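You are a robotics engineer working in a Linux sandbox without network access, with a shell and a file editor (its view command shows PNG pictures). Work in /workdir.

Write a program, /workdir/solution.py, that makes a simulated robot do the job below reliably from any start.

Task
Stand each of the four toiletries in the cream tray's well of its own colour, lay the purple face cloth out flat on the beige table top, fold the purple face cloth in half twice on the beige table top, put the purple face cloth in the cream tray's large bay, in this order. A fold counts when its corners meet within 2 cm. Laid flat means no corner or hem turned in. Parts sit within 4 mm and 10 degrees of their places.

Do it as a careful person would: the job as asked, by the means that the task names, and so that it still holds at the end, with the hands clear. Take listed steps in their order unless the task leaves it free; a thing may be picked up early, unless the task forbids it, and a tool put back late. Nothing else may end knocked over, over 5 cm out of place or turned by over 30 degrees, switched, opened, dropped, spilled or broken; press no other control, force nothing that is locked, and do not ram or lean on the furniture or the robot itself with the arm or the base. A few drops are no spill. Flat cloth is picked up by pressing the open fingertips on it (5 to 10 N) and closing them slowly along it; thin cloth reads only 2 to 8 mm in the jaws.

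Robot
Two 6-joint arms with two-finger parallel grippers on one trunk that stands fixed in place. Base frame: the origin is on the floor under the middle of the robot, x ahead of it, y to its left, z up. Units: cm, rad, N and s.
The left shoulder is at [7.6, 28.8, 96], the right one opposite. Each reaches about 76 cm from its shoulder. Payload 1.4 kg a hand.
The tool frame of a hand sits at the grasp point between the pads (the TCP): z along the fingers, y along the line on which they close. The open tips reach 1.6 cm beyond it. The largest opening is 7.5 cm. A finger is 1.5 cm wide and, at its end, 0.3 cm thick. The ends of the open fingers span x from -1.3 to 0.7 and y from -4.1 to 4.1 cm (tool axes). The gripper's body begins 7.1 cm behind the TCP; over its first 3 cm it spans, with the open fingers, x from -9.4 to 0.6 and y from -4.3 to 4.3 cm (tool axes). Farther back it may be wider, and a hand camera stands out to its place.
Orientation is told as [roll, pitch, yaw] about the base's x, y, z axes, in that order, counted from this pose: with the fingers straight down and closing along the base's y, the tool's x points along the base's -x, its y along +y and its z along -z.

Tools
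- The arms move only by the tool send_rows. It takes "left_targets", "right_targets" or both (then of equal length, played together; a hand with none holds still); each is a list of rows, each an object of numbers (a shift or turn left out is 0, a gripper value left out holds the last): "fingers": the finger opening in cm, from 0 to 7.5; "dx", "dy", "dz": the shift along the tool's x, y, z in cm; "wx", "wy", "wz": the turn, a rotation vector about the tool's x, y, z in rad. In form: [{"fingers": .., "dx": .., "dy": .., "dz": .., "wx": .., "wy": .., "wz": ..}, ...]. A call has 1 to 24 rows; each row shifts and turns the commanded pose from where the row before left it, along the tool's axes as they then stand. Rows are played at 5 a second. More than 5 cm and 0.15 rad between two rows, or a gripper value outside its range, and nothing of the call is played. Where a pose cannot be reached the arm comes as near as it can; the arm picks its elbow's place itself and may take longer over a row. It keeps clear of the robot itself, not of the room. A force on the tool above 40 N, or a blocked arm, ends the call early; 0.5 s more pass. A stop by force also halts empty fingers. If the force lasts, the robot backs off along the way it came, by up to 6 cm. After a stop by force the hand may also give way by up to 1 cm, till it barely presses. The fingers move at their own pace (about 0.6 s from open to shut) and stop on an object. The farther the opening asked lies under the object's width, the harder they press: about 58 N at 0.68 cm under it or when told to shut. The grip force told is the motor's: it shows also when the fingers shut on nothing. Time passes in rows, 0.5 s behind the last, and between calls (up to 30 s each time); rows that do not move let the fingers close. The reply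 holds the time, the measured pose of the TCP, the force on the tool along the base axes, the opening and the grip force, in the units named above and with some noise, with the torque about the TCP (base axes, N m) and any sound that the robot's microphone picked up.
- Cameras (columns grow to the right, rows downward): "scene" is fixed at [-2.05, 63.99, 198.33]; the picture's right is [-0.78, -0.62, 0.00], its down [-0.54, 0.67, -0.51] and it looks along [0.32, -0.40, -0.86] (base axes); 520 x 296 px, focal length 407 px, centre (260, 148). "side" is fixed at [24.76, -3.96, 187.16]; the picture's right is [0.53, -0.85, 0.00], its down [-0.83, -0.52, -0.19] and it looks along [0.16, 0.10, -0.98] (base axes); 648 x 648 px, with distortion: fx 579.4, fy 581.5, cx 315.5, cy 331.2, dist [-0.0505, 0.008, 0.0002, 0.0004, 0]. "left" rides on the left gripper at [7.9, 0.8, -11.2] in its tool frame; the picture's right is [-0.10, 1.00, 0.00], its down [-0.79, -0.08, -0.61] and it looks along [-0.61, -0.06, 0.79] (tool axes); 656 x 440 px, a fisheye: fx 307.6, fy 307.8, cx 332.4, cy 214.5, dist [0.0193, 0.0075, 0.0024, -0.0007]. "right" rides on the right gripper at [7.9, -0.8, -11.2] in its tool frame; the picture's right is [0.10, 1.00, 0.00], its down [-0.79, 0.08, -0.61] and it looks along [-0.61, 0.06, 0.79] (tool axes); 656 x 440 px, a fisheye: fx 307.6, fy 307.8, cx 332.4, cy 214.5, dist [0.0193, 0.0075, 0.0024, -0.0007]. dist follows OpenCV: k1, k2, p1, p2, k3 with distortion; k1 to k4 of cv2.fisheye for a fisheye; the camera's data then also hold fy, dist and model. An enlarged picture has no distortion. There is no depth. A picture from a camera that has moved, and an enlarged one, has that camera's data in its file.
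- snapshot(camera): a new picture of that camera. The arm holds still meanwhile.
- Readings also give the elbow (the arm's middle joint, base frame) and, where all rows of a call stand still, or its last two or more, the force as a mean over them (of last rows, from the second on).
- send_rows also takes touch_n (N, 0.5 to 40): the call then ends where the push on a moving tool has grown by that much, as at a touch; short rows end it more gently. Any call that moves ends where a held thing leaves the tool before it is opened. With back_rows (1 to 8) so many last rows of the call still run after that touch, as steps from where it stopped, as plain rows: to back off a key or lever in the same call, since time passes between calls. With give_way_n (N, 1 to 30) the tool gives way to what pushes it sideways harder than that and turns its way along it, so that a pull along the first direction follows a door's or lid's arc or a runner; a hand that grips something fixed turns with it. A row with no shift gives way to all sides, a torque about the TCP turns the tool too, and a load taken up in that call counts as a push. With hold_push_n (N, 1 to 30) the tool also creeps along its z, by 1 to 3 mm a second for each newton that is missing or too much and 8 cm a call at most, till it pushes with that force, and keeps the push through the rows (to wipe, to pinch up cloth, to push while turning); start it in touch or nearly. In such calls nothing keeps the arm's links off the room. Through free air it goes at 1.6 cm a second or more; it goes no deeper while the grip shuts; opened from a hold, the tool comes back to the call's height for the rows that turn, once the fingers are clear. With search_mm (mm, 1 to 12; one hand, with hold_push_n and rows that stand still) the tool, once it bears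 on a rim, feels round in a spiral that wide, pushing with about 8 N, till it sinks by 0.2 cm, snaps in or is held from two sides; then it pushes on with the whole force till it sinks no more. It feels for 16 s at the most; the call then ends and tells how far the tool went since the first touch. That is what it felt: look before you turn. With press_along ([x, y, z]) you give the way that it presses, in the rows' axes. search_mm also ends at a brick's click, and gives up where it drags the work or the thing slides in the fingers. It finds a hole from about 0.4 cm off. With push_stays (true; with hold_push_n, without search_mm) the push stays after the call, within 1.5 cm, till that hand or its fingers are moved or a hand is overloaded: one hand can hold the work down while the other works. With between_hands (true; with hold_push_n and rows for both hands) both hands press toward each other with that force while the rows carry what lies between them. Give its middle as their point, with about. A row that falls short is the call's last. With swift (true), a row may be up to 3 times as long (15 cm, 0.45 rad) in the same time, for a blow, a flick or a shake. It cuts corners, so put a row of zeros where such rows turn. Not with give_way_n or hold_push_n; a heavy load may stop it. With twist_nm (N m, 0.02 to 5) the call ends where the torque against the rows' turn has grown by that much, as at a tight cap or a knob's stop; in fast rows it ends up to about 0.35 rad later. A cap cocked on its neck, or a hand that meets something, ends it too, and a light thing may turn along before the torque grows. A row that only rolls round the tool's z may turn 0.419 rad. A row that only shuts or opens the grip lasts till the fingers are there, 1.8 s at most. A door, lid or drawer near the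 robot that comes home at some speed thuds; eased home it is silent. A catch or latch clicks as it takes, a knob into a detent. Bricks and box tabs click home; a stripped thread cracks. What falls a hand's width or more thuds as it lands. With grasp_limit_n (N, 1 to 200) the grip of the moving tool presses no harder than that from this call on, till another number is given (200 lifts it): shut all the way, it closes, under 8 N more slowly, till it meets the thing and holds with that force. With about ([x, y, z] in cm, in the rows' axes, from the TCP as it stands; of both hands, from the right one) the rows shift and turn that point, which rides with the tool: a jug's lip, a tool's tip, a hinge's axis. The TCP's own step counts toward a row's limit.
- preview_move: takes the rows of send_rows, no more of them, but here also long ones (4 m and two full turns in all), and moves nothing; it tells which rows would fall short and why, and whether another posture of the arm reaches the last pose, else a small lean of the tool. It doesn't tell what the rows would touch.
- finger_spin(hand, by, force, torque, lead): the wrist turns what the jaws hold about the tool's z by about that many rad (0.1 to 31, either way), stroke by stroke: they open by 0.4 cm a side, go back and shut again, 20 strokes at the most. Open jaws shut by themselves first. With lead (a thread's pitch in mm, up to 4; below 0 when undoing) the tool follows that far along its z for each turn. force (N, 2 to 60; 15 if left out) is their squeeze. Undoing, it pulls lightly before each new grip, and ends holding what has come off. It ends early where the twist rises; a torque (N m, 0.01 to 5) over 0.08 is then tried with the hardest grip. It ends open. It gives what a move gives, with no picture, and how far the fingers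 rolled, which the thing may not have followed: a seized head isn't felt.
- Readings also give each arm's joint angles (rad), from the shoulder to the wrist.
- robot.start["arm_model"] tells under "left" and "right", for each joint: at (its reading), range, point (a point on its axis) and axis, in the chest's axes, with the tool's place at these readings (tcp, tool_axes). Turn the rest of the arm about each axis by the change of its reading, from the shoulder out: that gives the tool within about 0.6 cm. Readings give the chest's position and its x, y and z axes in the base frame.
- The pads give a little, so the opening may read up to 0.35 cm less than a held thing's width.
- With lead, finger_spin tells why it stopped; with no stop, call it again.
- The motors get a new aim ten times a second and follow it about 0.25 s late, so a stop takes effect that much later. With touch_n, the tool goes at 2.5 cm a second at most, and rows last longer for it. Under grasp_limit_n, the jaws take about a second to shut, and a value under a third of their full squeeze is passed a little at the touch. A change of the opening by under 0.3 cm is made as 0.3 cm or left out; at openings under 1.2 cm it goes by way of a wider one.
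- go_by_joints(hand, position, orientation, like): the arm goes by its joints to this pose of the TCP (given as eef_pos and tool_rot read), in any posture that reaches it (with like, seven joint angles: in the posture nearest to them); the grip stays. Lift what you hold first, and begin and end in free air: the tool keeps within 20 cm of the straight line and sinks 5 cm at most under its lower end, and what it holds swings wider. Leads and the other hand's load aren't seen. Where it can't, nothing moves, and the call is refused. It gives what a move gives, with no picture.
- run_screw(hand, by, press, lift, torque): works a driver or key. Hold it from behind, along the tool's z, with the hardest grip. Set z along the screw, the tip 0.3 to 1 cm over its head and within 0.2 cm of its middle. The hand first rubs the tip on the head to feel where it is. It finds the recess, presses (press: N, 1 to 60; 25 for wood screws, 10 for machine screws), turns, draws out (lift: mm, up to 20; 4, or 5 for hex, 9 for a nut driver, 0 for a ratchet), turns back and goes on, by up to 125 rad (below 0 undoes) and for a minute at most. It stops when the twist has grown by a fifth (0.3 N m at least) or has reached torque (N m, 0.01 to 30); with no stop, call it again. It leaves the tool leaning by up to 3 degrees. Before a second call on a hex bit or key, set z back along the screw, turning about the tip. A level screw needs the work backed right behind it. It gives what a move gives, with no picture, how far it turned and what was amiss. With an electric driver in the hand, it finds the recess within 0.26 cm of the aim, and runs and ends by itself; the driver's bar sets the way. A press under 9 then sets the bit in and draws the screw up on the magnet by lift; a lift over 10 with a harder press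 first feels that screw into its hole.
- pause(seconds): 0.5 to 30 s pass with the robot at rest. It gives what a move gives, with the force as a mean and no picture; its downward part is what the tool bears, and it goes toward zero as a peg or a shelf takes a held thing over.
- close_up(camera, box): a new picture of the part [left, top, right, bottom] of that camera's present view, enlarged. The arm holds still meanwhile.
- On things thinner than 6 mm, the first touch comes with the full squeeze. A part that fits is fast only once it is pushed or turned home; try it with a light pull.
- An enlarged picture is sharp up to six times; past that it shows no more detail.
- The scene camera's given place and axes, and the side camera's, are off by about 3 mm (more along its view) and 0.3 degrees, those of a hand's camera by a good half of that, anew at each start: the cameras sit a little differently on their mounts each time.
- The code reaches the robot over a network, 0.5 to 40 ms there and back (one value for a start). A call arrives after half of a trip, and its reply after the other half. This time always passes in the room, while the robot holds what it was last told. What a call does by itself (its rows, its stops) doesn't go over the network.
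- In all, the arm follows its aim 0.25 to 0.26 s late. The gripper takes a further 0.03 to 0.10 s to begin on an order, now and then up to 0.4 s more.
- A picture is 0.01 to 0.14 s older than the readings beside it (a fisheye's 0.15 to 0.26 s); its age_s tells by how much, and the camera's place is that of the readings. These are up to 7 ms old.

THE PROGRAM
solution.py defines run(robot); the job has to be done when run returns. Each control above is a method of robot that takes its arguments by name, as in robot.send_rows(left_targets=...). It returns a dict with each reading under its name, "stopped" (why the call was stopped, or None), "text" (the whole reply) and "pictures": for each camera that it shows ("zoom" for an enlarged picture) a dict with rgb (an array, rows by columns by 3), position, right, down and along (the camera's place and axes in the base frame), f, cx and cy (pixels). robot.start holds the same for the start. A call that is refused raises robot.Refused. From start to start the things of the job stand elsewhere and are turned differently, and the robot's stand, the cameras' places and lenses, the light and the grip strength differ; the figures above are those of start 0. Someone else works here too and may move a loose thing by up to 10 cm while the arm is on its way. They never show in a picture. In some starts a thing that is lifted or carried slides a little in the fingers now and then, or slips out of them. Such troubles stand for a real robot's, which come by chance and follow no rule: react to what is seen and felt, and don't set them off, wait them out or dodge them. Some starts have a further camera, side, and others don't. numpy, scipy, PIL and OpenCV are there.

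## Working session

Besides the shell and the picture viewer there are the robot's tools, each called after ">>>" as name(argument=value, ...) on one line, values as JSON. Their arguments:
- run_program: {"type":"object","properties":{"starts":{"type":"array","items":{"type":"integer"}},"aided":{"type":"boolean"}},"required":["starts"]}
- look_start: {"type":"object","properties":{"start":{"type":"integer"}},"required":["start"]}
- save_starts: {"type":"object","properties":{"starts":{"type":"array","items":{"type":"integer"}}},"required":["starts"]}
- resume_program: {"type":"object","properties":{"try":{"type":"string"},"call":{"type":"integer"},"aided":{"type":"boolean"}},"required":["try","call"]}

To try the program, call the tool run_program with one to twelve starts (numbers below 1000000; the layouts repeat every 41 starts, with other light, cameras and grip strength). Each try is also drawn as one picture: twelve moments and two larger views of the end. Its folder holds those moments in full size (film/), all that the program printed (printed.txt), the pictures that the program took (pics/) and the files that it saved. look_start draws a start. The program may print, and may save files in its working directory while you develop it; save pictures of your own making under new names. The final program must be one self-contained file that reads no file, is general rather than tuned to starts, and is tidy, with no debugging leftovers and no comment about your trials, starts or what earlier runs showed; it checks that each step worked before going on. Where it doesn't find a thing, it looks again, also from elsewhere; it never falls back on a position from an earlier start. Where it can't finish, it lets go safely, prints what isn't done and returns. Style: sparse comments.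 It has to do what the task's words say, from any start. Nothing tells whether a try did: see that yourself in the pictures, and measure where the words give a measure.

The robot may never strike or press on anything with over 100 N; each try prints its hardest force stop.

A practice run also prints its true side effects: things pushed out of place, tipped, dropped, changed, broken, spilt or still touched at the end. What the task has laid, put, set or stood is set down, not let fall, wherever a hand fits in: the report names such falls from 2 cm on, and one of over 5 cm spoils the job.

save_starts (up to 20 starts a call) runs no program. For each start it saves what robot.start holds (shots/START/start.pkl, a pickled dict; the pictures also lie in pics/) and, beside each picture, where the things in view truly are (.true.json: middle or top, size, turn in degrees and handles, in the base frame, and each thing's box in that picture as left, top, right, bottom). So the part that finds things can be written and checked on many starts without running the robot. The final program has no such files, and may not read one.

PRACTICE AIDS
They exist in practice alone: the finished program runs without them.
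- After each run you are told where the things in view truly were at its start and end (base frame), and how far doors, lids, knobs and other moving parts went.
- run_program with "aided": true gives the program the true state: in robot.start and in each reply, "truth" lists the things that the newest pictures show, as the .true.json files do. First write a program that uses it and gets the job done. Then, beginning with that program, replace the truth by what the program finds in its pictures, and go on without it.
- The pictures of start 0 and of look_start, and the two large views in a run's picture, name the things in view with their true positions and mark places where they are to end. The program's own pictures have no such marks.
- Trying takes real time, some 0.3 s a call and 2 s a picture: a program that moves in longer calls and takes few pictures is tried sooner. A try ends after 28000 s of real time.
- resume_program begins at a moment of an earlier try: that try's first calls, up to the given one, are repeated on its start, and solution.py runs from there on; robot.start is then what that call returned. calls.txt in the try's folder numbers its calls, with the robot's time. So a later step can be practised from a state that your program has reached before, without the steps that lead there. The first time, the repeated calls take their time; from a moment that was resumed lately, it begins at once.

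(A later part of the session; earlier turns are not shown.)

>>> run_program(starts=[410,412,417,419,429,439,446,443,423,448,445], aided=true)

```text
start 410: the program ran to its end; ended at 4 s after 3 calls; force stops 0; side effects: none; picture: runs/074_start410/film.png
truly, at the start (base frame, cm): cream shower kit tray middle [49.3, 29.2, 75.7], turned -165.0 degrees; shower gel bottle middle [41.4, -29.9, 79.8], turned -83.0 degrees; shampoo bottle middle [40.5, -22.0, 79.3], turned -83.0 degrees; hand cream jar middle [32.5, -22.9, 76.9], turned -83.0 degrees; deodorant stick middle [33.5, -30.8, 78.1], turned -83.0 degrees; purple face cloth middle [67.8, -22.4, 75.9], its own corners [[67.7, -21.0, 74.3], [76.3, -13.6, 74.3], [67.5, -33.0, 74.3], [52.9, -21.9, 74.4]], 36% lying open; beige table top top [64.5, 23.0, 74.0], turned -90.0 degrees; cream tray's large bay top [53.4, 30.3, 74.4], turned -165.0 degrees; red toiletry tray middle [37.0, -26.4, 74.6], turned -83.0 degrees; glass cleaner spray middle [47.8, -54.0, 99.0], turned -6.0 degrees; glass cleaner trigger middle [44.4, -53.6, 108.2], turned to -0.0 degrees (shut 0.0, open 20.0); sanitiser trigger middle [57.4, -52.8, 108.2], turned to -0.0 degrees (shut 0.0, open 20.0); sanitiser spray middle [60.8, -53.1, 99.0], turned -5.0 degrees
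truly, at the end (base frame, cm): cream shower kit tray middle [49.3, 29.2, 75.7], turned -165.0 degrees; shower gel bottle middle [41.4, -29.9, 79.8], turned -83.0 degrees; shampoo bottle middle [40.5, -22.0, 79.3], turned -83.0 degrees; hand cream jar middle [32.5, -22.9, 76.9], turned -83.0 degrees; deodorant stick middle [33.5, -30.8, 78.1], turned -83.0 degrees; purple face cloth middle [67.8, -22.4, 75.9], its own corners [[67.7, -21.0, 74.3], [76.3, -13.6, 74.3], [67.5, -33.0, 74.3], [52.9, -21.9, 74.4]], 36% lying open; beige table top top [64.5, 23.0, 74.0], turned -90.0 degrees; cream tray's large bay top [53.4, 30.3, 74.4], turned -165.0 degrees; red toiletry tray middle [37.0, -26.4, 74.6], turned -83.0 degrees; glass cleaner trigger middle [44.4, -53.6, 108.2], turned to -0.0 degrees (shut 0.0, open 20.0); glass cleaner spray middle [47.8, -54.0, 99.0], turned -6.0 degrees
truly, parts that move: glass cleaner trigger turns from 0 (shut) to 20 (open) degrees: -0 at the start, -0 to -0 on the way, -0 at the end; sanitiser trigger turns from 0 (shut) to 20 (open) degrees: -0 at the start, -0 to -0 on the way, -0 at the end
  _run(robot)
    ~~~~^^^^^^^
  File "solution.py", line 2610, in run
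    persist(toiletries.survey, 3)
    ~~~~~~~^^^^^^^^^^^^^^^^^^^^^^
  File "solution.py", line 2594, in persist
    if step() is not False:
       ~~~~^^
  File "solution.py", line 1252, in survey
    views = [bot.look(arm) for arm in bot.arms]
             ~~~~~~~~^^^^^
  File "solution.py", line 1163, in look
    arm.locate(reply)
    ~~~~~~~~~~^^^^^^^
  File "solution.py", line 868, in locate
    self.read_p = np.array(reply[n + '_eef_pos'], float)
                           ~~~~~^^^^^^^^^^^^^^^^
KeyError: 'left_eef_pos'

4.1 3 7

start 412: the program ran to its end; ended at 5 s after 3 calls; force stops 0; side effects: none; picture: runs/074_start412/film.png
truly, at the start (base frame, cm): cream shower kit tray middle [42.5, 34.0, 75.7], turned 16.0 degrees; shower gel bottle middle [37.3, -18.2, 79.8], turned -70.0 degrees; shampoo bottle middle [34.5, -10.7, 79.3], turned -70.0 degrees; hand cream jar middle [27.0, -13.5, 76.9], turned -70.0 degrees; deodorant stick middle [29.8, -21.0, 78.1], turned -70.0 degrees; purple face cloth middle [62.3, -20.7, 75.9], its own corners [[62.7, -20.2, 74.2], [74.3, -16.3, 74.3], [59.0, -30.1, 74.3], [48.6, -16.0, 74.4]], 34% lying open; beige table top top [59.5, 28.0, 74.0], turned -90.0 degrees; cream tray's large bay top [38.4, 32.8, 74.4], turned 16.0 degrees; red toiletry tray middle [32.2, -15.9, 74.6], turned -70.0 degrees; glass cleaner spray middle [42.8, -49.0, 99.0], turned -6.0 degrees; glass cleaner trigger middle [39.4, -48.6, 108.2], turned to -0.0 degrees (shut 0.0, open 20.0)
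truly, at the end (base frame, cm): cream shower kit tray middle [42.5, 34.0, 75.7], turned 16.0 degrees; shower gel bottle middle [37.3, -18.2, 79.8], turned -70.0 degrees; shampoo bottle middle [34.5, -10.7, 79.3], turned -70.0 degrees; hand cream jar middle [27.0, -13.5, 76.9], turned -70.0 degrees; deodorant stick middle [29.8, -21.0, 78.1], turned -70.0 degrees; purple face cloth middle [62.3, -20.7, 75.9], its own corners [[62.7, -20.2, 74.2], [74.3, -16.3, 74.3], [59.0, -30.1, 74.3], [48.6, -16.0, 74.4]], 34% lying open; beige table top top [59.5, 28.0, 74.0], turned -90.0 degrees; cream tray's large bay top [38.4, 32.8, 74.4], turned 16.0 degrees; red toiletry tray middle [32.2, -15.9, 74.6], turned -70.0 degrees; glass cleaner trigger middle [39.4, -48.6, 108.2], turned to -0.0 degrees (shut 0.0, open 20.0); glass cleaner spray middle [42.8, -49.0, 99.0], turned -6.0 degrees; descaler spray middle [43.4, -58.5, 99.0], turned 13.0 degrees; sanitiser spray middle [55.8, -48.1, 99.0], turned -5.0 degrees
truly, parts that move: glass cleaner trigger turns from 0 (shut) to 20 (open) degrees: -0 at the start, -0 to -0 on the way, -0 at the end
  _run(robot)
    ~~~~^^^^^^^
  File "solution.py", line 2610, in run
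    persist(toiletries.survey, 3)
    ~~~~~~~^^^^^^^^^^^^^^^^^^^^^^
  File "solution.py", line 2594, in persist
    if step() is not False:
       ~~~~^^
  File "solution.py", line 1252, in survey
    views = [bot.look(arm) for arm in bot.arms]
             ~~~~~~~~^^^^^
  File "solution.py", line 1163, in look
    arm.locate(reply)
    ~~~~~~~~~~^^^^^^^
  File "solution.py", line 868, in locate
    self.read_p = np.array(reply[n + '_eef_pos'], float)
                           ~~~~~^^^^^^^^^^^^^^^^
KeyError: 'left_eef_pos'

4.3 3 6

start 417: the program ran to its end; ended at 5 s after 3 calls; force stops 0; side effects: none; picture: runs/074_start417/film.png
truly, at the start (base frame, cm): cream shower kit tray middle [40.0, 38.2, 75.7], turned 12.0 degrees; shower gel bottle middle [38.8, -13.7, 79.8], turned -67.0 degrees; shampoo bottle middle [35.6, -6.3, 79.3], turned -67.0 degrees; hand cream jar middle [28.3, -9.5, 76.9], turned -67.0 degrees; deodorant stick middle [31.5, -16.9, 78.1], turned -67.0 degrees; purple face cloth middle [62.5, -12.4, 75.8], its own corners [[62.3, -11.0, 74.3], [73.2, -6.5, 74.3], [59.2, -22.8, 74.3], [47.5, -8.0, 74.4]], 37% lying open; beige table top top [59.5, 33.0, 74.0], turned -90.0 degrees; cream tray's large bay top [35.8, 37.3, 74.4], turned 12.0 degrees; red toiletry tray middle [33.5, -11.6, 74.6], turned -67.0 degrees; glass cleaner spray middle [42.8, -44.0, 99.0], turned -6.0 degrees; glass cleaner trigger middle [39.4, -43.6, 108.2], turned to -0.0 degrees (shut 0.0, open 20.0); sanitiser trigger middle [52.4, -42.8, 108.2], turned to -0.0 degrees (shut 0.0, open 20.0); sanitiser spray middle [55.8, -43.1, 99.0], turned -5.0 degrees
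truly, at the end (base frame, cm): cream shower kit tray middle [40.0, 38.2, 75.7], turned 12.0 degrees; shower gel bottle middle [38.8, -13.7, 79.8], turned -67.0 degrees; shampoo bottle middle [35.6, -6.3, 79.3], turned -67.0 degrees; hand cream jar middle [28.3, -9.5, 76.9], turned -67.0 degrees; deodorant stick middle [31.5, -16.9, 78.1], turned -67.0 degrees; purple face cloth middle [62.5, -12.4, 75.8], its own corners [[62.3, -11.0, 74.3], [73.2, -6.5, 74.3], [59.2, -22.8, 74.3], [47.5, -8.0, 74.4]], 37% lying open; beige table top top [59.5, 33.0, 74.0], turned -90.0 degrees; cream tray's large bay top [35.8, 37.3, 74.4], turned 12.0 degrees; red toiletry tray middle [33.5, -11.6, 74.6], turned -67.0 degrees; glass cleaner trigger middle [39.4, -43.6, 108.2], turned to -0.0 degrees (shut 0.0, open 20.0); glass cleaner spray middle [42.8, -44.0, 99.0], turned -6.0 degrees; descaler spray middle [43.5, -53.5, 99.0], turned 13.0 degrees; descaler trigger middle [40.2, -54.2, 108.2], turned to -0.0 degrees (shut 0.0, open 20.0); sanitiser trigger middle [52.4, -42.8, 108.2], turned to -0.0 degrees (shut 0.0, open 20.0); sanitiser spray middle [55.8, -43.1, 99.0], turned -5.0 degrees
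truly, parts that move: glass cleaner trigger turns from 0 (shut) to 20 (open) degrees: -0 at the start, -0 to -0 on the way, -0 at the end; sanitiser trigger turns from 0 (shut) to 20 (open) degrees: -0 at the start, -0 to -0 on the way, -0 at the end; descaler trigger turns from 0 (shut) to 20 (open) degrees: -0 at the start, -0 to -0 on the way, -0 at the end
  _run(robot)
    ~~~~^^^^^^^
  File "solution.py", line 2610, in run
    persist(toiletries.survey, 3)
    ~~~~~~~^^^^^^^^^^^^^^^^^^^^^^
  File "solution.py", line 2594, in persist
    if step() is not False:
       ~~~~^^
  File "solution.py", line 1252, in survey
    views = [bot.look(arm) for arm in bot.arms]
             ~~~~~~~~^^^^^
  File "solution.py", line 1163, in look
    arm.locate(reply)
    ~~~~~~~~~~^^^^^^^
  File "solution.py", line 868, in locate
    self.read_p = np.array(reply[n + '_eef_pos'], float)
                           ~~~~~^^^^^^^^^^^^^^^^
KeyError: 'left_eef_pos'

4.5 3 6

start 419: the program ran to its end; ended at 4 s after 3 calls; force stops 0; side effects: none; picture: runs/074_start419/film.png
truly, at the start (base frame, cm): cream shower kit tray middle [44.1, 62.8, 75.7], turned -85.0 degrees; shower gel bottle middle [37.5, -4.1, 79.8], turned -77.0 degrees; shampoo bottle middle [35.7, 3.7, 79.3], turned -77.0 degrees; hand cream jar middle [27.9, 2.0, 76.9], turned -77.0 degrees; deodorant stick middle [29.7, -5.8, 78.1], turned -77.0 degrees; purple face cloth middle [61.4, -4.4, 75.9], its own corners [[61.4, -3.1, 74.3], [73.0, -0.1, 74.3], [56.4, -14.5, 74.3], [48.1, 2.4, 74.4]], 37% lying open; beige table top top [59.5, 43.0, 74.0], turned -90.0 degrees; cream tray's large bay top [43.7, 67.1, 74.4], turned -85.0 degrees; glass cleaner trigger middle [39.4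, -33.6, 108.2], turned to -0.0 degrees (shut 0.0, open 20.0); descaler spray middle [43.5, -43.5, 99.0], turned 13.0 degrees; glass cleaner spray middle [42.8, -34.0, 99.0], turned -6.0 degrees; toilet gel bottle middle [44.7, -53.9, 97.4], turned 15.0 degrees; sanitiser trigger middle [52.4, -32.8, 108.2], turned to -0.0 degrees (shut 0.0, open 20.0); degreaser spray middle [56.4, -42.6, 99.0], turned 0.0 degrees; sanitiser spray middle [55.8, -33.1, 99.0], turned -5.0 degrees; red toiletry tray middle [32.7, -1.1, 74.6], turned -77.0 degrees
truly, at the end (base frame, cm): cream shower kit tray middle [44.1, 62.8, 75.7], turned -85.0 degrees; shower gel bottle middle [37.5, -4.1, 79.8], turned -77.0 degrees; shampoo bottle middle [35.7, 3.7, 79.3], turned -77.0 degrees; hand cream jar middle [27.9, 2.0, 76.9], turned -77.0 degrees; deodorant stick middle [29.7, -5.8, 78.1], turned -77.0 degrees; purple face cloth middle [61.4, -4.4, 75.9], its own corners [[61.4, -3.1, 74.3], [73.0, -0.1, 74.3], [56.4, -14.5, 74.3], [48.1, 2.4, 74.4]], 37% lying open; beige table top top [59.5, 43.0, 74.0], turned -90.0 degrees; cream tray's large bay top [43.7, 67.1, 74.4], turned -85.0 degrees; glass cleaner trigger middle [39.4, -33.6, 108.2], turned to -0.0 degrees (shut 0.0, open 20.0); glass cleaner spray middle [42.8, -34.0, 99.0], turned -6.0 degrees; descaler spray middle [43.5, -43.5, 99.0], turned 13.0 degrees; red toiletry tray middle [32.7, -1.1, 74.6], turned -77.0 degrees; sanitiser trigger middle [52.4, -32.8, 108.2], turned to -0.0 degrees (shut 0.0, open 20.0); sanitiser spray middle [55.8, -33.1, 99.0], turned -5.0 degrees; degreaser trigger middle [53.0, -42.6, 108.2], turned to -0.0 degrees (shut 0.0, open 20.0); toilet gel bottle middle [44.7, -53.9, 97.4], turned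 15.0 degrees
truly, parts that move: glass cleaner trigger turns from 0 (shut) to 20 (open) degrees: -0 at the start, -0 to -0 on the way, -0 at the end; sanitiser trigger turns from 0 (shut) to 20 (open) degrees: -0 at the start, -0 to -0 on the way, -0 at the end; degreaser trigger turns from 0 (shut) to 20 (open) degrees: -0 at the start, -0 to -0 on the way, -0 at the end
  _run(robot)
    ~~~~^^^^^^^
  File "solution.py", line 2610, in run
    persist(toiletries.survey, 3)
    ~~~~~~~^^^^^^^^^^^^^^^^^^^^^^
  File "solution.py", line 2594, in persist
    if step() is not False:
       ~~~~^^
  File "solution.py", line 1252, in survey
    views = [bot.look(arm) for arm in bot.arms]
             ~~~~~~~~^^^^^
  File "solution.py", line 1163, in look
    arm.locate(reply)
    ~~~~~~~~~~^^^^^^^
  File "solution.py", line 868, in locate
    self.read_p = np.array(reply[n + '_eef_pos'], float)
                           ~~~~~^^^^^^^^^^^^^^^^
KeyError: 'left_eef_pos'

3.9 3 5

start 429: the program ran to its end; ended at 5 s after 3 calls; force stops 0; side effects: none; picture: runs/074_start429/film.png
truly, at the start (base frame, cm): cream shower kit tray middle [35.1, 59.0, 75.7], turned -78.0 degrees; shower gel bottle middle [33.7, -17.7, 79.8], turned -96.0 degrees; shampoo bottle middle [34.5, -9.7, 79.3], turned -96.0 degrees; hand cream jar middle [26.5, -8.9, 76.9], turned -96.0 degrees; deodorant stick middle [25.7, -16.9, 78.1], turned -96.0 degrees; purple face cloth middle [53.9, -16.3, 75.9], its own corners [[53.8, -14.9, 74.3], [63.9, -9.1, 74.3], [51.6, -27.5, 74.3], [39.5, -13.4, 74.4]], 35% lying open; beige table top top [54.5, 33.0, 74.0], turned -90.0 degrees; cream tray's large bay top [34.2, 63.2, 74.4], turned -78.0 degrees; red toiletry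 tray middle [30.1, -13.3, 74.6], turned -96.0 degrees; glass cleaner spray middle [37.8, -44.0, 99.0], turned -6.0 degrees; sanitiser spray middle [50.8, -43.1, 99.0], turned -5.0 degrees; leaflet middle [71.8, 41.0, 87.3], turned -86.0 degrees
truly, at the end (base frame, cm): cream shower kit tray middle [35.1, 59.0, 75.7], turned -78.0 degrees; shower gel bottle middle [33.7, -17.7, 79.8], turned -96.0 degrees; shampoo bottle middle [34.5, -9.7, 79.3], turned -96.0 degrees; hand cream jar middle [26.5, -8.9, 76.9], turned -96.0 degrees; deodorant stick middle [25.7, -16.9, 78.1], turned -96.0 degrees; purple face cloth middle [53.9, -16.3, 75.9], its own corners [[53.8, -14.9, 74.3], [63.9, -9.1, 74.3], [51.6, -27.5, 74.3], [39.5, -13.4, 74.4]], 35% lying open; beige table top top [54.5, 33.0, 74.0], turned -90.0 degrees; cream tray's large bay top [34.2, 63.2, 74.4], turned -78.0 degrees; red toiletry tray middle [30.1, -13.3, 74.6], turned -96.0 degrees; glass cleaner spray middle [37.8, -44.0, 99.0], turned -6.0 degrees; sanitiser trigger middle [47.4, -42.8, 108.2], turned to -0.0 degrees (shut 0.0, open 20.0); descaler spray middle [38.5, -53.5, 99.0], turned 13.0 degrees; sanitiser spray middle [50.8, -43.1, 99.0], turned -5.0 degrees; degreaser spray middle [51.4, -52.6, 99.0], turned 0.0 degrees
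truly, parts that move: sanitiser trigger turns from 0 (shut) to 20 (open) degrees: -0 at the start, -0 to -0 on the way, -0 at the end
  _run(robot)
    ~~~~^^^^^^^
  File "solution.py", line 2610, in run
    persist(toiletries.survey, 3)
    ~~~~~~~^^^^^^^^^^^^^^^^^^^^^^
  File "solution.py", line 2594, in persist
    if step() is not False:
       ~~~~^^
  File "solution.py", line 1252, in survey
    views = [bot.look(arm) for arm in bot.arms]
             ~~~~~~~~^^^^^
  File "solution.py", line 1163, in look
    arm.locate(reply)
    ~~~~~~~~~~^^^^^^^
  File "solution.py", line 868, in locate
    self.read_p = np.array(reply[n + '_eef_pos'], float)
                           ~~~~~^^^^^^^^^^^^^^^^
KeyError: 'left_eef_pos'

4.7 3 6

start 439: the program ran to its end; ended at 5 s after 3 calls; force stops 0; side effects: none; picture: runs/074_start439/film.png
truly, at the start (base frame, cm): cream shower kit tray middle [36.1, 52.0, 75.7], turned -80.0 degrees; shower gel bottle middle [30.1, -16.9, 79.8], turned -92.0 degrees; shampoo bottle middle [30.4, -8.9, 79.3], turned -92.0 degrees; hand cream jar middle [22.4, -8.7, 76.9], turned -92.0 degrees; deodorant stick middle [22.1, -16.6, 78.1], turned -92.0 degrees; purple face cloth middle [55.7, -5.7, 76.0], its own corners [[55.8, -4.8, 74.3], [66.9, -1.1, 74.3], [49.0, -18.3, 74.3], [42.4, 0.3, 74.4]], 35% lying open; beige table top top [54.5, 33.0, 74.0], turned -90.0 degrees; cream tray's large bay top [35.3, 56.2, 74.4], turned -80.0 degrees; red toiletry tray middle [26.2, -12.8, 74.6], turned -92.0 degrees; leaflet middle [71.3, 33.0, 87.3], turned -85.0 degrees; glass cleaner spray middle [37.8, -44.0, 99.0], turned -6.0 degrees
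truly, at the end (base frame, cm): cream shower kit tray middle [36.1, 52.0, 75.7], turned -80.0 degrees; shower gel bottle middle [30.1, -16.9, 79.8], turned -92.0 degrees; shampoo bottle middle [30.4, -8.9, 79.3], turned -92.0 degrees; hand cream jar middle [22.4, -8.7, 76.9], turned -92.0 degrees; deodorant stick middle [22.1, -16.6, 78.1], turned -92.0 degrees; purple face cloth middle [55.7, -5.7, 76.0], its own corners [[55.8, -4.8, 74.3], [66.9, -1.1, 74.3], [49.0, -18.3, 74.3], [42.4, 0.3, 74.4]], 35% lying open; beige table top top [54.5, 33.0, 74.0], turned -90.0 degrees; cream tray's large bay top [35.3, 56.2, 74.4], turned -80.0 degrees; red toiletry tray middle [26.2, -12.8, 74.6], turned -92.0 degrees; glass cleaner spray middle [37.8, -44.0, 99.0], turned -6.0 degrees; sanitiser trigger middle [47.4, -42.8, 108.2], turned to -0.0 degrees (shut 0.0, open 20.0); descaler spray middle [38.5, -53.5, 99.0], turned 13.0 degrees; sanitiser spray middle [50.8, -43.1, 99.0], turned -5.0 degrees; degreaser spray middle [51.4, -52.6, 99.0], turned 0.0 degrees
truly, parts that move: sanitiser trigger turns from 0 (shut) to 20 (open) degrees: -0 at the start, -0 to -0 on the way, -0 at the end
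  _run(robot)
    ~~~~^^^^^^^
  File "solution.py", line 2610, in run
    persist(toiletries.survey, 3)
    ~~~~~~~^^^^^^^^^^^^^^^^^^^^^^
  File "solution.py", line 2594, in persist
    if step() is not False:
       ~~~~^^
  File "solution.py", line 1252, in survey
    views = [bot.look(arm) for arm in bot.arms]
             ~~~~~~~~^^^^^
  File "solution.py", line 1163, in look
    arm.locate(reply)
    ~~~~~~~~~~^^^^^^^
  File "solution.py", line 868, in locate
    self.read_p = np.array(reply[n + '_eef_pos'], float)
                           ~~~~~^^^^^^^^^^^^^^^^
KeyError: 'left_eef_pos'

4.9 3 7

start 446: the program ran to its end; ended at 4 s after 3 calls; force stops 0; side effects: none; picture: runs/074_start446/film.png
truly, at the start (base frame, cm): cream shower kit tray middle [47.5, 30.4, 75.7], turned -80.0 degrees; shower gel bottle middle [39.9, -38.0, 79.8], turned -88.0 degrees; shampoo bottle middle [39.6, -30.0, 79.3], turned -88.0 degrees; hand cream jar middle [31.6, -30.3, 76.9], turned -88.0 degrees; deodorant stick middle [31.9, -38.3, 78.1], turned -88.0 degrees; purple face cloth middle [64.8, -29.3, 76.0], its own corners [[65.9, -29.3, 74.2], [76.8, -26.3, 74.4], [60.2, -38.4, 74.3], [51.2, -22.5, 74.5]], 33% lying open; beige table top top [64.5, 13.0, 74.0], turned -90.0 degrees; cream tray's large bay top [46.8, 34.6, 74.4], turned -80.0 degrees; glass cleaner trigger middle [44.4, -63.6, 108.2], turned to -0.0 degrees (shut 0.0, open 20.0); glass cleaner spray middle [47.8, -64.0, 99.0], turned -6.0 degrees; red toiletry tray middle [35.7, -34.2, 74.6], turned -88.0 degrees; descaler spray middle [48.4, -73.5, 99.0], turned 13.0 degrees; descaler trigger middle [45.1, -74.2, 108.2], turned to -0.0 degrees (shut 0.0, open 20.0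); sanitiser trigger middle [57.4, -62.8, 108.2], turned to -0.0 degrees (shut 0.0, open 20.0); sanitiser spray middle [60.8, -63.1, 99.0], turned -5.0 degrees; toilet gel bottle middle [49.7, -83.9, 97.4], turned 15.0 degrees
truly, at the end (base frame, cm): cream shower kit tray middle [47.5, 30.4, 75.7], turned -80.0 degrees; shower gel bottle middle [39.9, -38.0, 79.8], turned -88.0 degrees; shampoo bottle middle [39.6, -30.0, 79.3], turned -88.0 degrees; hand cream jar middle [31.6, -30.3, 76.9], turned -88.0 degrees; deodorant stick middle [31.9, -38.3, 78.1], turned -88.0 degrees; purple face cloth middle [64.8, -29.3, 76.0], its own corners [[65.9, -29.3, 74.2], [76.8, -26.3, 74.4], [60.2, -38.4, 74.3], [51.2, -22.5, 74.5]], 33% lying open; beige table top top [64.5, 13.0, 74.0], turned -90.0 degrees; cream tray's large bay top [46.8, 34.6, 74.4], turned -80.0 degrees; red toiletry tray middle [35.7, -34.2, 74.6], turned -88.0 degrees
truly, parts that move: glass cleaner trigger turns from 0 (shut) to 20 (open) degrees: -0 at the start, -0 to -0 on the way, -0 at the end; descaler trigger turns from 0 (shut) to 20 (open) degrees: -0 at the start, -0 to -0 on the way, -0 at the end; sanitiser trigger turns from 0 (shut) to 20 (open) degrees: -0 at the start, -0 to -0 on the way, -0 at the end
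  _run(robot)
    ~~~~^^^^^^^
  File "solution.py", line 2610, in run
    persist(toiletries.survey, 3)
    ~~~~~~~^^^^^^^^^^^^^^^^^^^^^^
  File "solution.py", line 2594, in persist
    if step() is not False:
       ~~~~^^
  File "solution.py", line 1252, in survey
    views = [bot.look(arm) for arm in bot.arms]
             ~~~~~~~~^^^^^
  File "solution.py", line 1163, in look
    arm.locate(reply)
    ~~~~~~~~~~^^^^^^^
  File "solution.py", line 868, in locate
    self.read_p = np.array(reply[n + '_eef_pos'], float)
                           ~~~~~^^^^^^^^^^^^^^^^
KeyError: 'left_eef_pos'

4.1 3 7

start 443: the program ran to its end; ended at 4 s after 3 calls; force stops 0; side effects: none; picture: runs/074_start443/film.png
truly, at the start (base frame, cm): cream shower kit tray middle [41.9, 42.3, 75.7], turned 73.0 degrees; shower gel bottle middle [34.7, -25.3, 79.8], turned -96.0 degrees; shampoo bottle middle [35.6, -17.3, 79.3], turned -96.0 degrees; hand cream jar middle [27.6, -16.5, 76.9], turned -96.0 degrees; deodorant stick middle [26.8, -24.5, 78.1], turned -96.0 degrees; purple face cloth middle [62.0, -15.3, 76.1], its own corners [[62.0, -15.1, 74.2], [73.0, -12.3, 74.3], [56.4, -25.1, 74.3], [49.7, -7.8, 74.4]], 33% lying open; beige table top top [59.5, 28.0, 74.0], turned -90.0 degrees; cream tray's large bay top [40.6, 38.1, 74.4], turned 73.0 degrees; glass cleaner trigger middle [39.4, -48.6, 108.2], turned to -0.0 degrees (shut 0.0, open 20.0); glass cleaner spray middle [42.8, -49.0, 99.0], turned -6.0 degrees; descaler trigger middle [40.1, -59.2, 108.2], turned to -0.0 degrees (shut 0.0, open 20.0); descaler spray middle [43.4, -58.5, 99.0], turned 13.0 degrees; sanitiser trigger middle [52.4, -47.8, 108.2], turned to -0.0 degrees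 (shut 0.0, open 20.0); sanitiser spray middle [55.8, -48.1, 99.0], turned -5.0 degrees; degreaser trigger middle [53.0, -57.6, 108.2], turned to -0.0 degrees (shut 0.0, open 20.0); toilet gel bottle middle [44.7, -68.9, 97.4], turned 15.0 degrees
truly, at the end (base frame, cm): cream shower kit tray middle [41.9, 42.3, 75.7], turned 73.0 degrees; shower gel bottle middle [34.7, -25.3, 79.8], turned -96.0 degrees; shampoo bottle middle [35.6, -17.3, 79.3], turned -96.0 degrees; hand cream jar middle [27.6, -16.5, 76.9], turned -96.0 degrees; deodorant stick middle [26.8, -24.5, 78.1], turned -96.0 degrees; purple face cloth middle [62.0, -15.3, 76.1], its own corners [[62.0, -15.1, 74.2], [73.0, -12.3, 74.3], [56.4, -25.1, 74.3], [49.7, -7.8, 74.4]], 33% lying open; beige table top top [59.5, 28.0, 74.0], turned -90.0 degrees; cream tray's large bay top [40.6, 38.1, 74.4], turned 73.0 degrees; red toiletry tray middle [31.2, -20.9, 74.6], turned -96.0 degrees; glass cleaner trigger middle [39.4, -48.6, 108.2], turned to -0.0 degrees (shut 0.0, open 20.0); glass cleaner spray middle [42.8, -49.0, 99.0], turned -6.0 degrees; sanitiser trigger middle [52.4, -47.8, 108.2], turned to -0.0 degrees (shut 0.0, open 20.0); descaler spray middle [43.4, -58.5, 99.0], turned 13.0 degrees; sanitiser spray middle [55.8, -48.1, 99.0], turned -5.0 degrees
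truly, parts that move: glass cleaner trigger turns from 0 (shut) to 20 (open) degrees: -0 at the start, -0 to -0 on the way, -0 at the end; descaler trigger turns from 0 (shut) to 20 (open) degrees: -0 at the start, -0 to -0 on the way, -0 at the end; sanitiser trigger turns from 0 (shut) to 20 (open) degrees: -0 at the start, -0 to -0 on the way, -0 at the end; degreaser trigger turns from 0 (shut) to 20 (open) degrees: -0 at the start, -0 to -0 on the way, -0 at the end
  _run(robot)
    ~~~~^^^^^^^
  File "solution.py", line 2610, in run
    persist(toiletries.survey, 3)
    ~~~~~~~^^^^^^^^^^^^^^^^^^^^^^
  File "solution.py", line 2594, in persist
    if step() is not False:
       ~~~~^^
  File "solution.py", line 1252, in survey
    views = [bot.look(arm) for arm in bot.arms]
             ~~~~~~~~^^^^^
  File "solution.py", line 1163, in look
    arm.locate(reply)
    ~~~~~~~~~~^^^^^^^
  File "solution.py", line 868, in locate
    self.read_p = np.array(reply[n + '_eef_pos'], float)
                           ~~~~~^^^^^^^^^^^^^^^^
KeyError: 'left_eef_pos'

4.0 3 6

start 423: the program ran to its end; ended at 5 s after 3 calls; force stops 0; side effects: none; picture: runs/074_start423/film.png
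truly, at the start (base frame, cm): cream shower kit tray middle [46.7, 30.0, 75.7], turned -74.0 degrees; shower gel bottle middle [39.4, -37.4, 79.8], turned -97.0 degrees; shampoo bottle middle [40.4, -29.4, 79.3], turned -97.0 degrees; hand cream jar middle [32.5, -28.5, 76.9], turned -97.0 degrees; deodorant stick middle [31.5, -36.4, 78.1], turned -97.0 degrees; purple face cloth middle [66.8, -27.0, 75.7], its own corners [[66.6, -25.2, 74.3], [76.5, -19.3, 74.3], [59.3, -32.9, 74.3], [51.4, -24.8, 74.4]], 40% lying open; beige table top top [64.5, 13.0, 74.0], turned -90.0 degrees; cream tray's large bay top [45.6, 34.2, 74.4], turned -74.0 degrees; red toiletry tray middle [35.9, -32.9, 74.6], turned -97.0 degrees
truly, at the end (base frame, cm): cream shower kit tray middle [46.7, 30.0, 75.7], turned -74.0 degrees; shower gel bottle middle [39.4, -37.4, 79.8], turned -97.0 degrees; shampoo bottle middle [40.4, -29.4, 79.3], turned -97.0 degrees; hand cream jar middle [32.5, -28.5, 76.9], turned -97.0 degrees; deodorant stick middle [31.5, -36.4, 78.1], turned -97.0 degrees; purple face cloth middle [66.8, -27.0, 75.7], its own corners [[66.6, -25.2, 74.3], [76.5, -19.3, 74.3], [59.3, -32.9, 74.3], [51.4, -24.8, 74.4]], 40% lying open; beige table top top [64.5, 13.0, 74.0], turned -90.0 degrees; cream tray's large bay top [45.6, 34.2, 74.4], turned -74.0 degrees; red toiletry tray middle [35.9, -32.9, 74.6], turned -97.0 degrees
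  _run(robot)
    ~~~~^^^^^^^
  File "solution.py", line 2610, in run
    persist(toiletries.survey, 3)
    ~~~~~~~^^^^^^^^^^^^^^^^^^^^^^
  File "solution.py", line 2594, in persist
    if step() is not False:
       ~~~~^^
  File "solution.py", line 1252, in survey
    views = [bot.look(arm) for arm in bot.arms]
             ~~~~~~~~^^^^^
  File "solution.py", line 1163, in look
    arm.locate(reply)
    ~~~~~~~~~~^^^^^^^
  File "solution.py", line 868, in locate
    self.read_p = np.array(reply[n + '_eef_pos'], float)
                           ~~~~~^^^^^^^^^^^^^^^^
KeyError: 'left_eef_pos'

4.3 3 7

start 448: the program ran to its end; ended at 5 s after 3 calls; force stops 0; side effects: none; picture: runs/074_start448/film.png
truly, at the start (base frame, cm): cream shower kit tray middle [38.9, 37.0, 75.7], turned 1.0 degrees; shower gel bottle middle [35.2, -25.0, 79.8], turned -109.0 degrees; shampoo bottle middle [37.8, -17.5, 79.3], turned -109.0 degrees; hand cream jar middle [30.2, -14.9, 76.9], turned -109.0 degrees; deodorant stick middle [27.6, -22.4, 78.1], turned -109.0 degrees; purple face cloth middle [63.5, -22.0, 75.9], its own corners [[63.6, -21.1, 74.3], [74.7, -18.1, 74.4], [59.4, -34.3, 73.4], [50.4, -14.0, 74.4]], 38% lying open; beige table top top [59.5, 28.0, 74.0], turned -90.0 degrees; cream tray's large bay top [34.6, 36.9, 74.4], turned 1.0 degrees; red toiletry tray middle [32.7, -19.9, 74.6], turned -109.0 degrees; glass cleaner trigger middle [39.4, -48.6, 108.2], turned to -0.0 degrees (shut 0.0, open 20.0); glass cleaner spray middle [42.8, -49.0, 99.0], turned -6.0 degrees; sanitiser trigger middle [52.4, -47.8, 108.2], turned to -0.0 degrees (shut 0.0, open 20.0); sanitiser spray middle [55.8, -48.1, 99.0], turned -5.0 degrees
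truly, at the end (base frame, cm): cream shower kit tray middle [38.9, 37.0, 75.7], turned 1.0 degrees; shower gel bottle middle [35.2, -25.0, 79.8], turned -109.0 degrees; shampoo bottle middle [37.8, -17.5, 79.3], turned -109.0 degrees; hand cream jar middle [30.2, -14.9, 76.9], turned -109.0 degrees; deodorant stick middle [27.6, -22.4, 78.1], turned -109.0 degrees; purple face cloth middle [63.5, -22.0, 75.9], its own corners [[63.6, -21.1, 74.3], [74.7, -18.1, 74.4], [59.4, -34.3, 73.4], [50.4, -14.0, 74.4]], 38% lying open; beige table top top [59.5, 28.0, 74.0], turned -90.0 degrees; cream tray's large bay top [34.6, 36.9, 74.4], turned 1.0 degrees; red toiletry tray middle [32.7, -19.9, 74.6], turned -109.0 degrees; glass cleaner trigger middle [39.4, -48.6, 108.2], turned to -0.0 degrees (shut 0.0, open 20.0); glass cleaner spray middle [42.8, -49.0, 99.0], turned -6.0 degrees; sanitiser trigger middle [52.4, -47.8, 108.2], turned to -0.0 degrees (shut 0.0, open 20.0); descaler spray middle [43.4, -58.5, 99.0], turned 13.0 degrees; descaler trigger middle [40.1, -59.2, 108.2], turned to -0.0 degrees (shut 0.0, open 20.0); sanitiser spray middle [55.8, -48.1, 99.0], turned -5.0 degrees
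truly, parts that move: glass cleaner trigger turns from 0 (shut) to 20 (open) degrees: -0 at the start, -0 to -0 on the way, -0 at the end; sanitiser trigger turns from 0 (shut) to 20 (open) degrees: -0 at the start, -0 to -0 on the way, -0 at the end; descaler trigger turns from 0 (shut) to 20 (open) degrees: -0 at the start, -0 to -0 on the way, -0 at the end
  _run(robot)
    ~~~~^^^^^^^
  File "solution.py", line 2610, in run
    persist(toiletries.survey, 3)
    ~~~~~~~^^^^^^^^^^^^^^^^^^^^^^
  File "solution.py", line 2594, in persist
    if step() is not False:
       ~~~~^^
  File "solution.py", line 1252, in survey
    views = [bot.look(arm) for arm in bot.arms]
             ~~~~~~~~^^^^^
  File "solution.py", line 1163, in look
    arm.locate(reply)
    ~~~~~~~~~~^^^^^^^
  File "solution.py", line 868, in locate
    self.read_p = np.array(reply[n + '_eef_pos'], float)
                           ~~~~~^^^^^^^^^^^^^^^^
KeyError: 'left_eef_pos'

4.3 3 7

start 445: the program ran to its end; ended at 4 s after 3 calls; force stops 0; side effects: none; picture: runs/074_start445/film.png
truly, at the start (base frame, cm): cream shower kit tray middle [39.2, 40.5, 75.7], turned -92.0 degrees; shower gel bottle middle [36.5, -30.9, 79.8], turned -109.0 degrees; shampoo bottle middle [39.0, -23.3, 79.3], turned -109.0 degrees; hand cream jar middle [31.4, -20.8, 76.9], turned -109.0 degrees; deodorant stick middle [28.9, -28.3, 78.1], turned -109.0 degrees; purple face cloth middle [58.8, -30.9, 75.8], its own corners [[58.9, -29.1, 74.3], [70.1, -24.6, 74.3], [53.0, -39.1, 74.3], [43.4, -26.6, 74.4]], 40% lying open; beige table top top [59.5, 18.0, 74.0], turned -90.0 degrees; cream tray's large bay top [39.4, 44.8, 74.4], turned -92.0 degrees; red toiletry tray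 middle [34.0, -25.8, 74.6], turned -109.0 degrees; glass cleaner spray middle [42.8, -59.0, 99.0], turned -6.0 degrees
truly, at the end (base frame, cm): cream shower kit tray middle [39.2, 40.5, 75.7], turned -92.0 degrees; shower gel bottle middle [36.5, -30.9, 79.8], turned -109.0 degrees; shampoo bottle middle [39.0, -23.3, 79.3], turned -109.0 degrees; hand cream jar middle [31.4, -20.8, 76.9], turned -109.0 degrees; deodorant stick middle [28.9, -28.3, 78.1], turned -109.0 degrees; purple face cloth middle [58.8, -30.9, 75.8], its own corners [[58.9, -29.1, 74.3], [70.1, -24.6, 74.3], [53.0, -39.1, 74.3], [43.4, -26.6, 74.4]], 40% lying open; beige table top top [59.5, 18.0, 74.0], turned -90.0 degrees; cream tray's large bay top [39.4, 44.8, 74.4], turned -92.0 degrees; red toiletry tray middle [34.0, -25.8, 74.6], turned -109.0 degrees; glass cleaner spray middle [42.8, -59.0, 99.0], turned -6.0 degrees
  _run(robot)
    ~~~~^^^^^^^
  File "solution.py", line 2610, in run
    persist(toiletries.survey, 3)
    ~~~~~~~^^^^^^^^^^^^^^^^^^^^^^
  File "solution.py", line 2594, in persist
    if step() is not False:
       ~~~~^^
  File "solution.py", line 1252, in survey
    views = [bot.look(arm) for arm in bot.arms]
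             ~~~~~~~~^^^^^
  File "solution.py", line 1163, in look
    arm.locate(reply)
    ~~~~~~~~~~^^^^^^^
  File "solution.py", line 868, in locate
    self.read_p = np.array(reply[n + '_eef_pos'], float)
                           ~~~~~^^^^^^^^^^^^^^^^
KeyError: 'left_eef_pos'

4.2 3 7
```

```bash
cd /workdir && wc -l src/*.py && cat src/f_bot.py
```

```text
   168 src/a_geo.py
   146 src/b_view.py
   383 src/c_world.py
   143 src/d_find.py
   193 src/e_arm.py
   174 src/f_bot.py
   340 src/g_toiletries.py
   117 src/h_outline.py
   285 src/i_hands.py
   168 src/j_cloth.py
   233 src/k_fold.py
   251 src/l_job.py
    28 src/m_run.py
   234 src/x_trace.py
    24 src/y_bottles.py
    69 src/y_cloth.py
    39 src/y_flat.py
   124 src/y_fold.py
    23 src/y_full.py
    14 src/y_lab.py
  3156 total


class Trouble(Exception):
    """A step did not work; the caller looks again and has another try."""


class Hopeless(Exception):
    """Further tries would not help."""


class Bot:
    """Moves the hands to true poses and takes corrected pictures."""

    def __init__(self, robot):
        pictures = robot.start['pictures']
        self.room_views = [FixedView(pictures[name]) for name in ('scene', 'side') if name in pictures]
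        self.robot, self.world = robot, World(find_table(self.room_views))
        self.left, self.right = self.arms = [Arm(n, robot.start, self.world) for n in ('left', 'right')]
        self.stopped, self.forced, self.moving = None, False, False

    def other(self, arm):
        return self.right if arm is self.left else self.left

    def send(self, rows, **options):
        try:
            reply = self.robot.send_rows(**{arm.name + '_targets': r for arm, r in rows.items()}, **options)
        except self.robot.Refused as refusal:
            raise Trouble(f'refused: {refusal}')
        openings = [arm.opening for arm in self.arms]
        for arm in self.arms:
            arm.read(reply)
        self.stopped = reply['stopped'] or next((str(v) for k, v in reply.items() if 'out of reach' in k), None)
        self.forced, self.moving = bool(reply['stopped']) and 'held thing' not in self.stopped, True
        trace('send', self, rows, reply)
        if any([arm.notice_slide(opening) for arm, opening in zip(self.arms, openings)]):
            raise Trouble('the load has slid in the fingers')
        return self.stopped is None

    def play(self, paths, step=4.0, fingers=None, rest=0, press=False, **options):
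        """Runs the hands together through lists of poses, with one opening or one for the start and for each pose.
        With `press` the next move starts from this one's aim."""
        aims = {arm: [arm.aim or (arm.read_p, arm.read_R)] + [arm.as_read(*pose) for pose in path] for arm, path in paths.items()}
        rows, firsts = {arm: [] for arm in aims}, []
        for i in range(max(map(len, aims.values())) - 1):
            legs = {arm: (a[min(i, len(a) - 1)], a[min(i + 1, len(a) - 1)]) for arm, a in aims.items()}
            need = max(rows_between(a, b, step) for a, b in legs.values())
            firsts.append(max(map(len, rows.values())))
            for arm, (a, b) in legs.items():
                p, R = blend(a, b, np.linspace(0, 1, math.ceil(need) + 1)) if need > 0.003 else ([], [])
                for k in range(len(p) - 1):
                    values = np.r_[R[k].T @ (p[k + 1] - p[k]), rotvec(R[k].T @ R[k + 1])]
                    rows[arm].append(dict(zip(('dx', 'dy', 'dz', 'wx', 'wy', 'wz'), values.tolist())))
        for arm, r in rows.items():
            end = len(r)
            r += [{} for _ in range(max(rest, not r))]
            for k, opening in zip(firsts + [end], [] if fingers is None else np.atleast_1d(fingers)):
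                r[k]['fingers'] = float(opening)
            arm.aim = None
        for i in range(0, len(r), 24):
            if not self.send({arm: r[i:i + 24] for arm, r in rows.items()}, **options):
                return False
        for arm in aims:
            arm.aim = aims[arm][-1] if press else None
        return True

    def move(self, arm, p, R=None, **options):
        return self.play({arm: [(np.asarray(p, float), arm.pose[1] if R is None else R)]}, **options)

    def rise(self, heights, **options):
        """Raises hands to these heights, {arm: z}."""
        paths = {}
        for arm, z in heights.items():
            levels = np.linspace(arm.pose[0][2], z, 2 + int(max(z - arm.pose[0][2], 0) / 2.4))[1:]
            paths[arm] = list(zip(*arm.kin.forward(arm.column(arm.joints(), levels))[:2]))
        return self.play(paths, **options)

    def grip(self, arms, opening, rest=1):
        self.send({arm: [{'fingers': float(opening)}] + [{} for _ in range(rest)] for arm in arms})

    def go(self, goals, fingers=None, rest=1):
        """Takes hands to poses in free air along planned ways; one after the other if they hinder each other."""
        def astray(arm):
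            return norm(arm.pose[0] - goals[arm][0]) > 2.0 or norm(rotvec(arm.pose[1].T @ goals[arm][1])) > 0.15

        cramped = fingers is not None and any(arm.gaps(arm.joints(), fingers) < 1 and fingers > arm.opening + 0.3 for arm in goals)
        for attempt, arms in enumerate([list(goals)] + [[arm] for arm in goals] * 2):
            if attempt and not astray(arms[0]):
                continue
            step = 3.0 if any(arm.held for arm in arms) else 4.6
            paths = {arm: arm.route(*goals[arm], max(arm.opening, 0 if cramped else fingers or 0), step) for arm in arms}
            for arm, path in paths.items():
                arm.slack = np.zeros(6)
                if path is None:
                    raise Trouble(f'no free way for the {arm.name} hand')
            self.play(paths, step, None if cramped else fingers, rest)
            if self.forced:
                raise Trouble(f'stopped on the way: {self.stopped}')
        if any(astray(arm) for arm in goals):
            raise Trouble(f'a hand falls short: {self.stopped}')
        if cramped:
            self.grip(goals, fingers, 2)

    def settle(self, arm, p, R, within=0.1):
        """Repeats a short move till the soft joints have got there."""
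        for _ in range(4):
            self.move(arm, p, R, step=2.5, rest=1)
            if norm(arm.pose[0] - p) < within or self.stopped:
                break

    def park(self, *arms):
        goals = {}
        for arm in arms:
            heading = 1.0 * np.sign(arm.kin.base[1])
            p = lifted(arm.kin.base + 19 * toward(heading), 99.0)
            if norm(arm.pose[0] - p) > 3:
                goals[arm] = p, tool(heading)
        if goals:
            self.go(goals, rest=0)

    def make_way(self, arm, *places):
        other = self.other(arm)
        if any(np.sign(other.kin.base[1]) * (other.pose[0][1] - p[1]) < 32 for p in places):
            self.park(other)

    def look(self, arm):
        for _ in range(6):
            # A picture is older than its readings, so it counts only if the hand has stood still meanwhile.
            time.sleep(PICTURE_AGE * self.moving)
            p, R, reply = arm.read_p, arm.read_R, self.robot.snapshot(camera=arm.name)
            arm.locate(reply)
            self.moving = norm(arm.read_p - p) > 0.2 or norm(rotvec(R.T @ arm.read_R)) > 0.007
            trace('still', self, norm(arm.read_p - p), norm(rotvec(R.T @ arm.read_R)))
            if not self.moving:
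                break
        view = View(reply['pictures'][arm.name], arm.tint)
        arm.tint = view.tint
        other = self.other(arm)
        view.hidden |= view.behind(*other.balls(other.joints(), other.opening))
        self.world.digest(arm, view)
        trace('look', self, arm, view)
        return view

    def lookout(self, arm, target, turned=0.0, ahead=14.0, height=98.0):
        """A free pose whose camera has `target` in plain view, about `ahead` cm in front of it."""
        heading = arm.heading(target)
        yaw, lean, away, z = (a.ravel() for a in np.meshgrid(heading + turned + rad([0, -20, 20, -45, 45, -70, 70]), rad([0, 15, 30]),
                                                             [ahead, ahead + 6, ahead + 13, ahead + 21], [height, height - 4]))
        R = tool(yaw, lean)
        p = lifted(target[:2] - toward(yaw) * (away + 20 * lean)[:, None], z) - (R @ CAMERA) * [1, 1, 0]
        cost = np.abs(yaw - heading - turned) + lean + (away - ahead) / 10 + (height - z) / 10
        cost[arm.room(p, R, 7.5, flying=True) < 2] = np.inf
        if not np.isfinite(cost.min()):
            raise Trouble(f'no place to look from for the {arm.name} hand')
        return p[cost.argmin()], R[cost.argmin()]

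    def watch(self, targets, turned=0.0, ahead=14.0):
        """Views of places on the table, {arm: xy}."""
        goals = {arm: self.lookout(arm, np.asarray(xy, float), turned, ahead) for arm, xy in targets.items()}
        if len(goals) == 2 and norm(goals[self.left][0] - goals[self.right][0]) < 30:
            return [view for arm in goals for view in self.watch({arm: targets[arm]}, turned, ahead)]
        if len(goals) == 1:
            self.make_way(*goals.keys(), *(g[0] for g in goals.values()))
        self.go(goals, None if any(arm.held for arm in goals) else 7.5, rest=2)
        return [self.look(arm) for arm in goals]

    def scan(self, first=(), turned=0.0):
        """Views of the places `first`, then of all the table, one after another."""
        right_edge = self.world.pose('table')[1] - TABLE_SIZE[1] / 2
        columns = right_edge + np.array([14, 36, 58, 80, 100])
        for x, y in [xy[:2] for xy in first] + [(38, y) for y in columns] + [(60, y) for y in columns[::-1]]:
            try:
                yield from self.watch({self.left if y > 3 else self.right: [x, y]}, turned)
            except Trouble:
                continue
```

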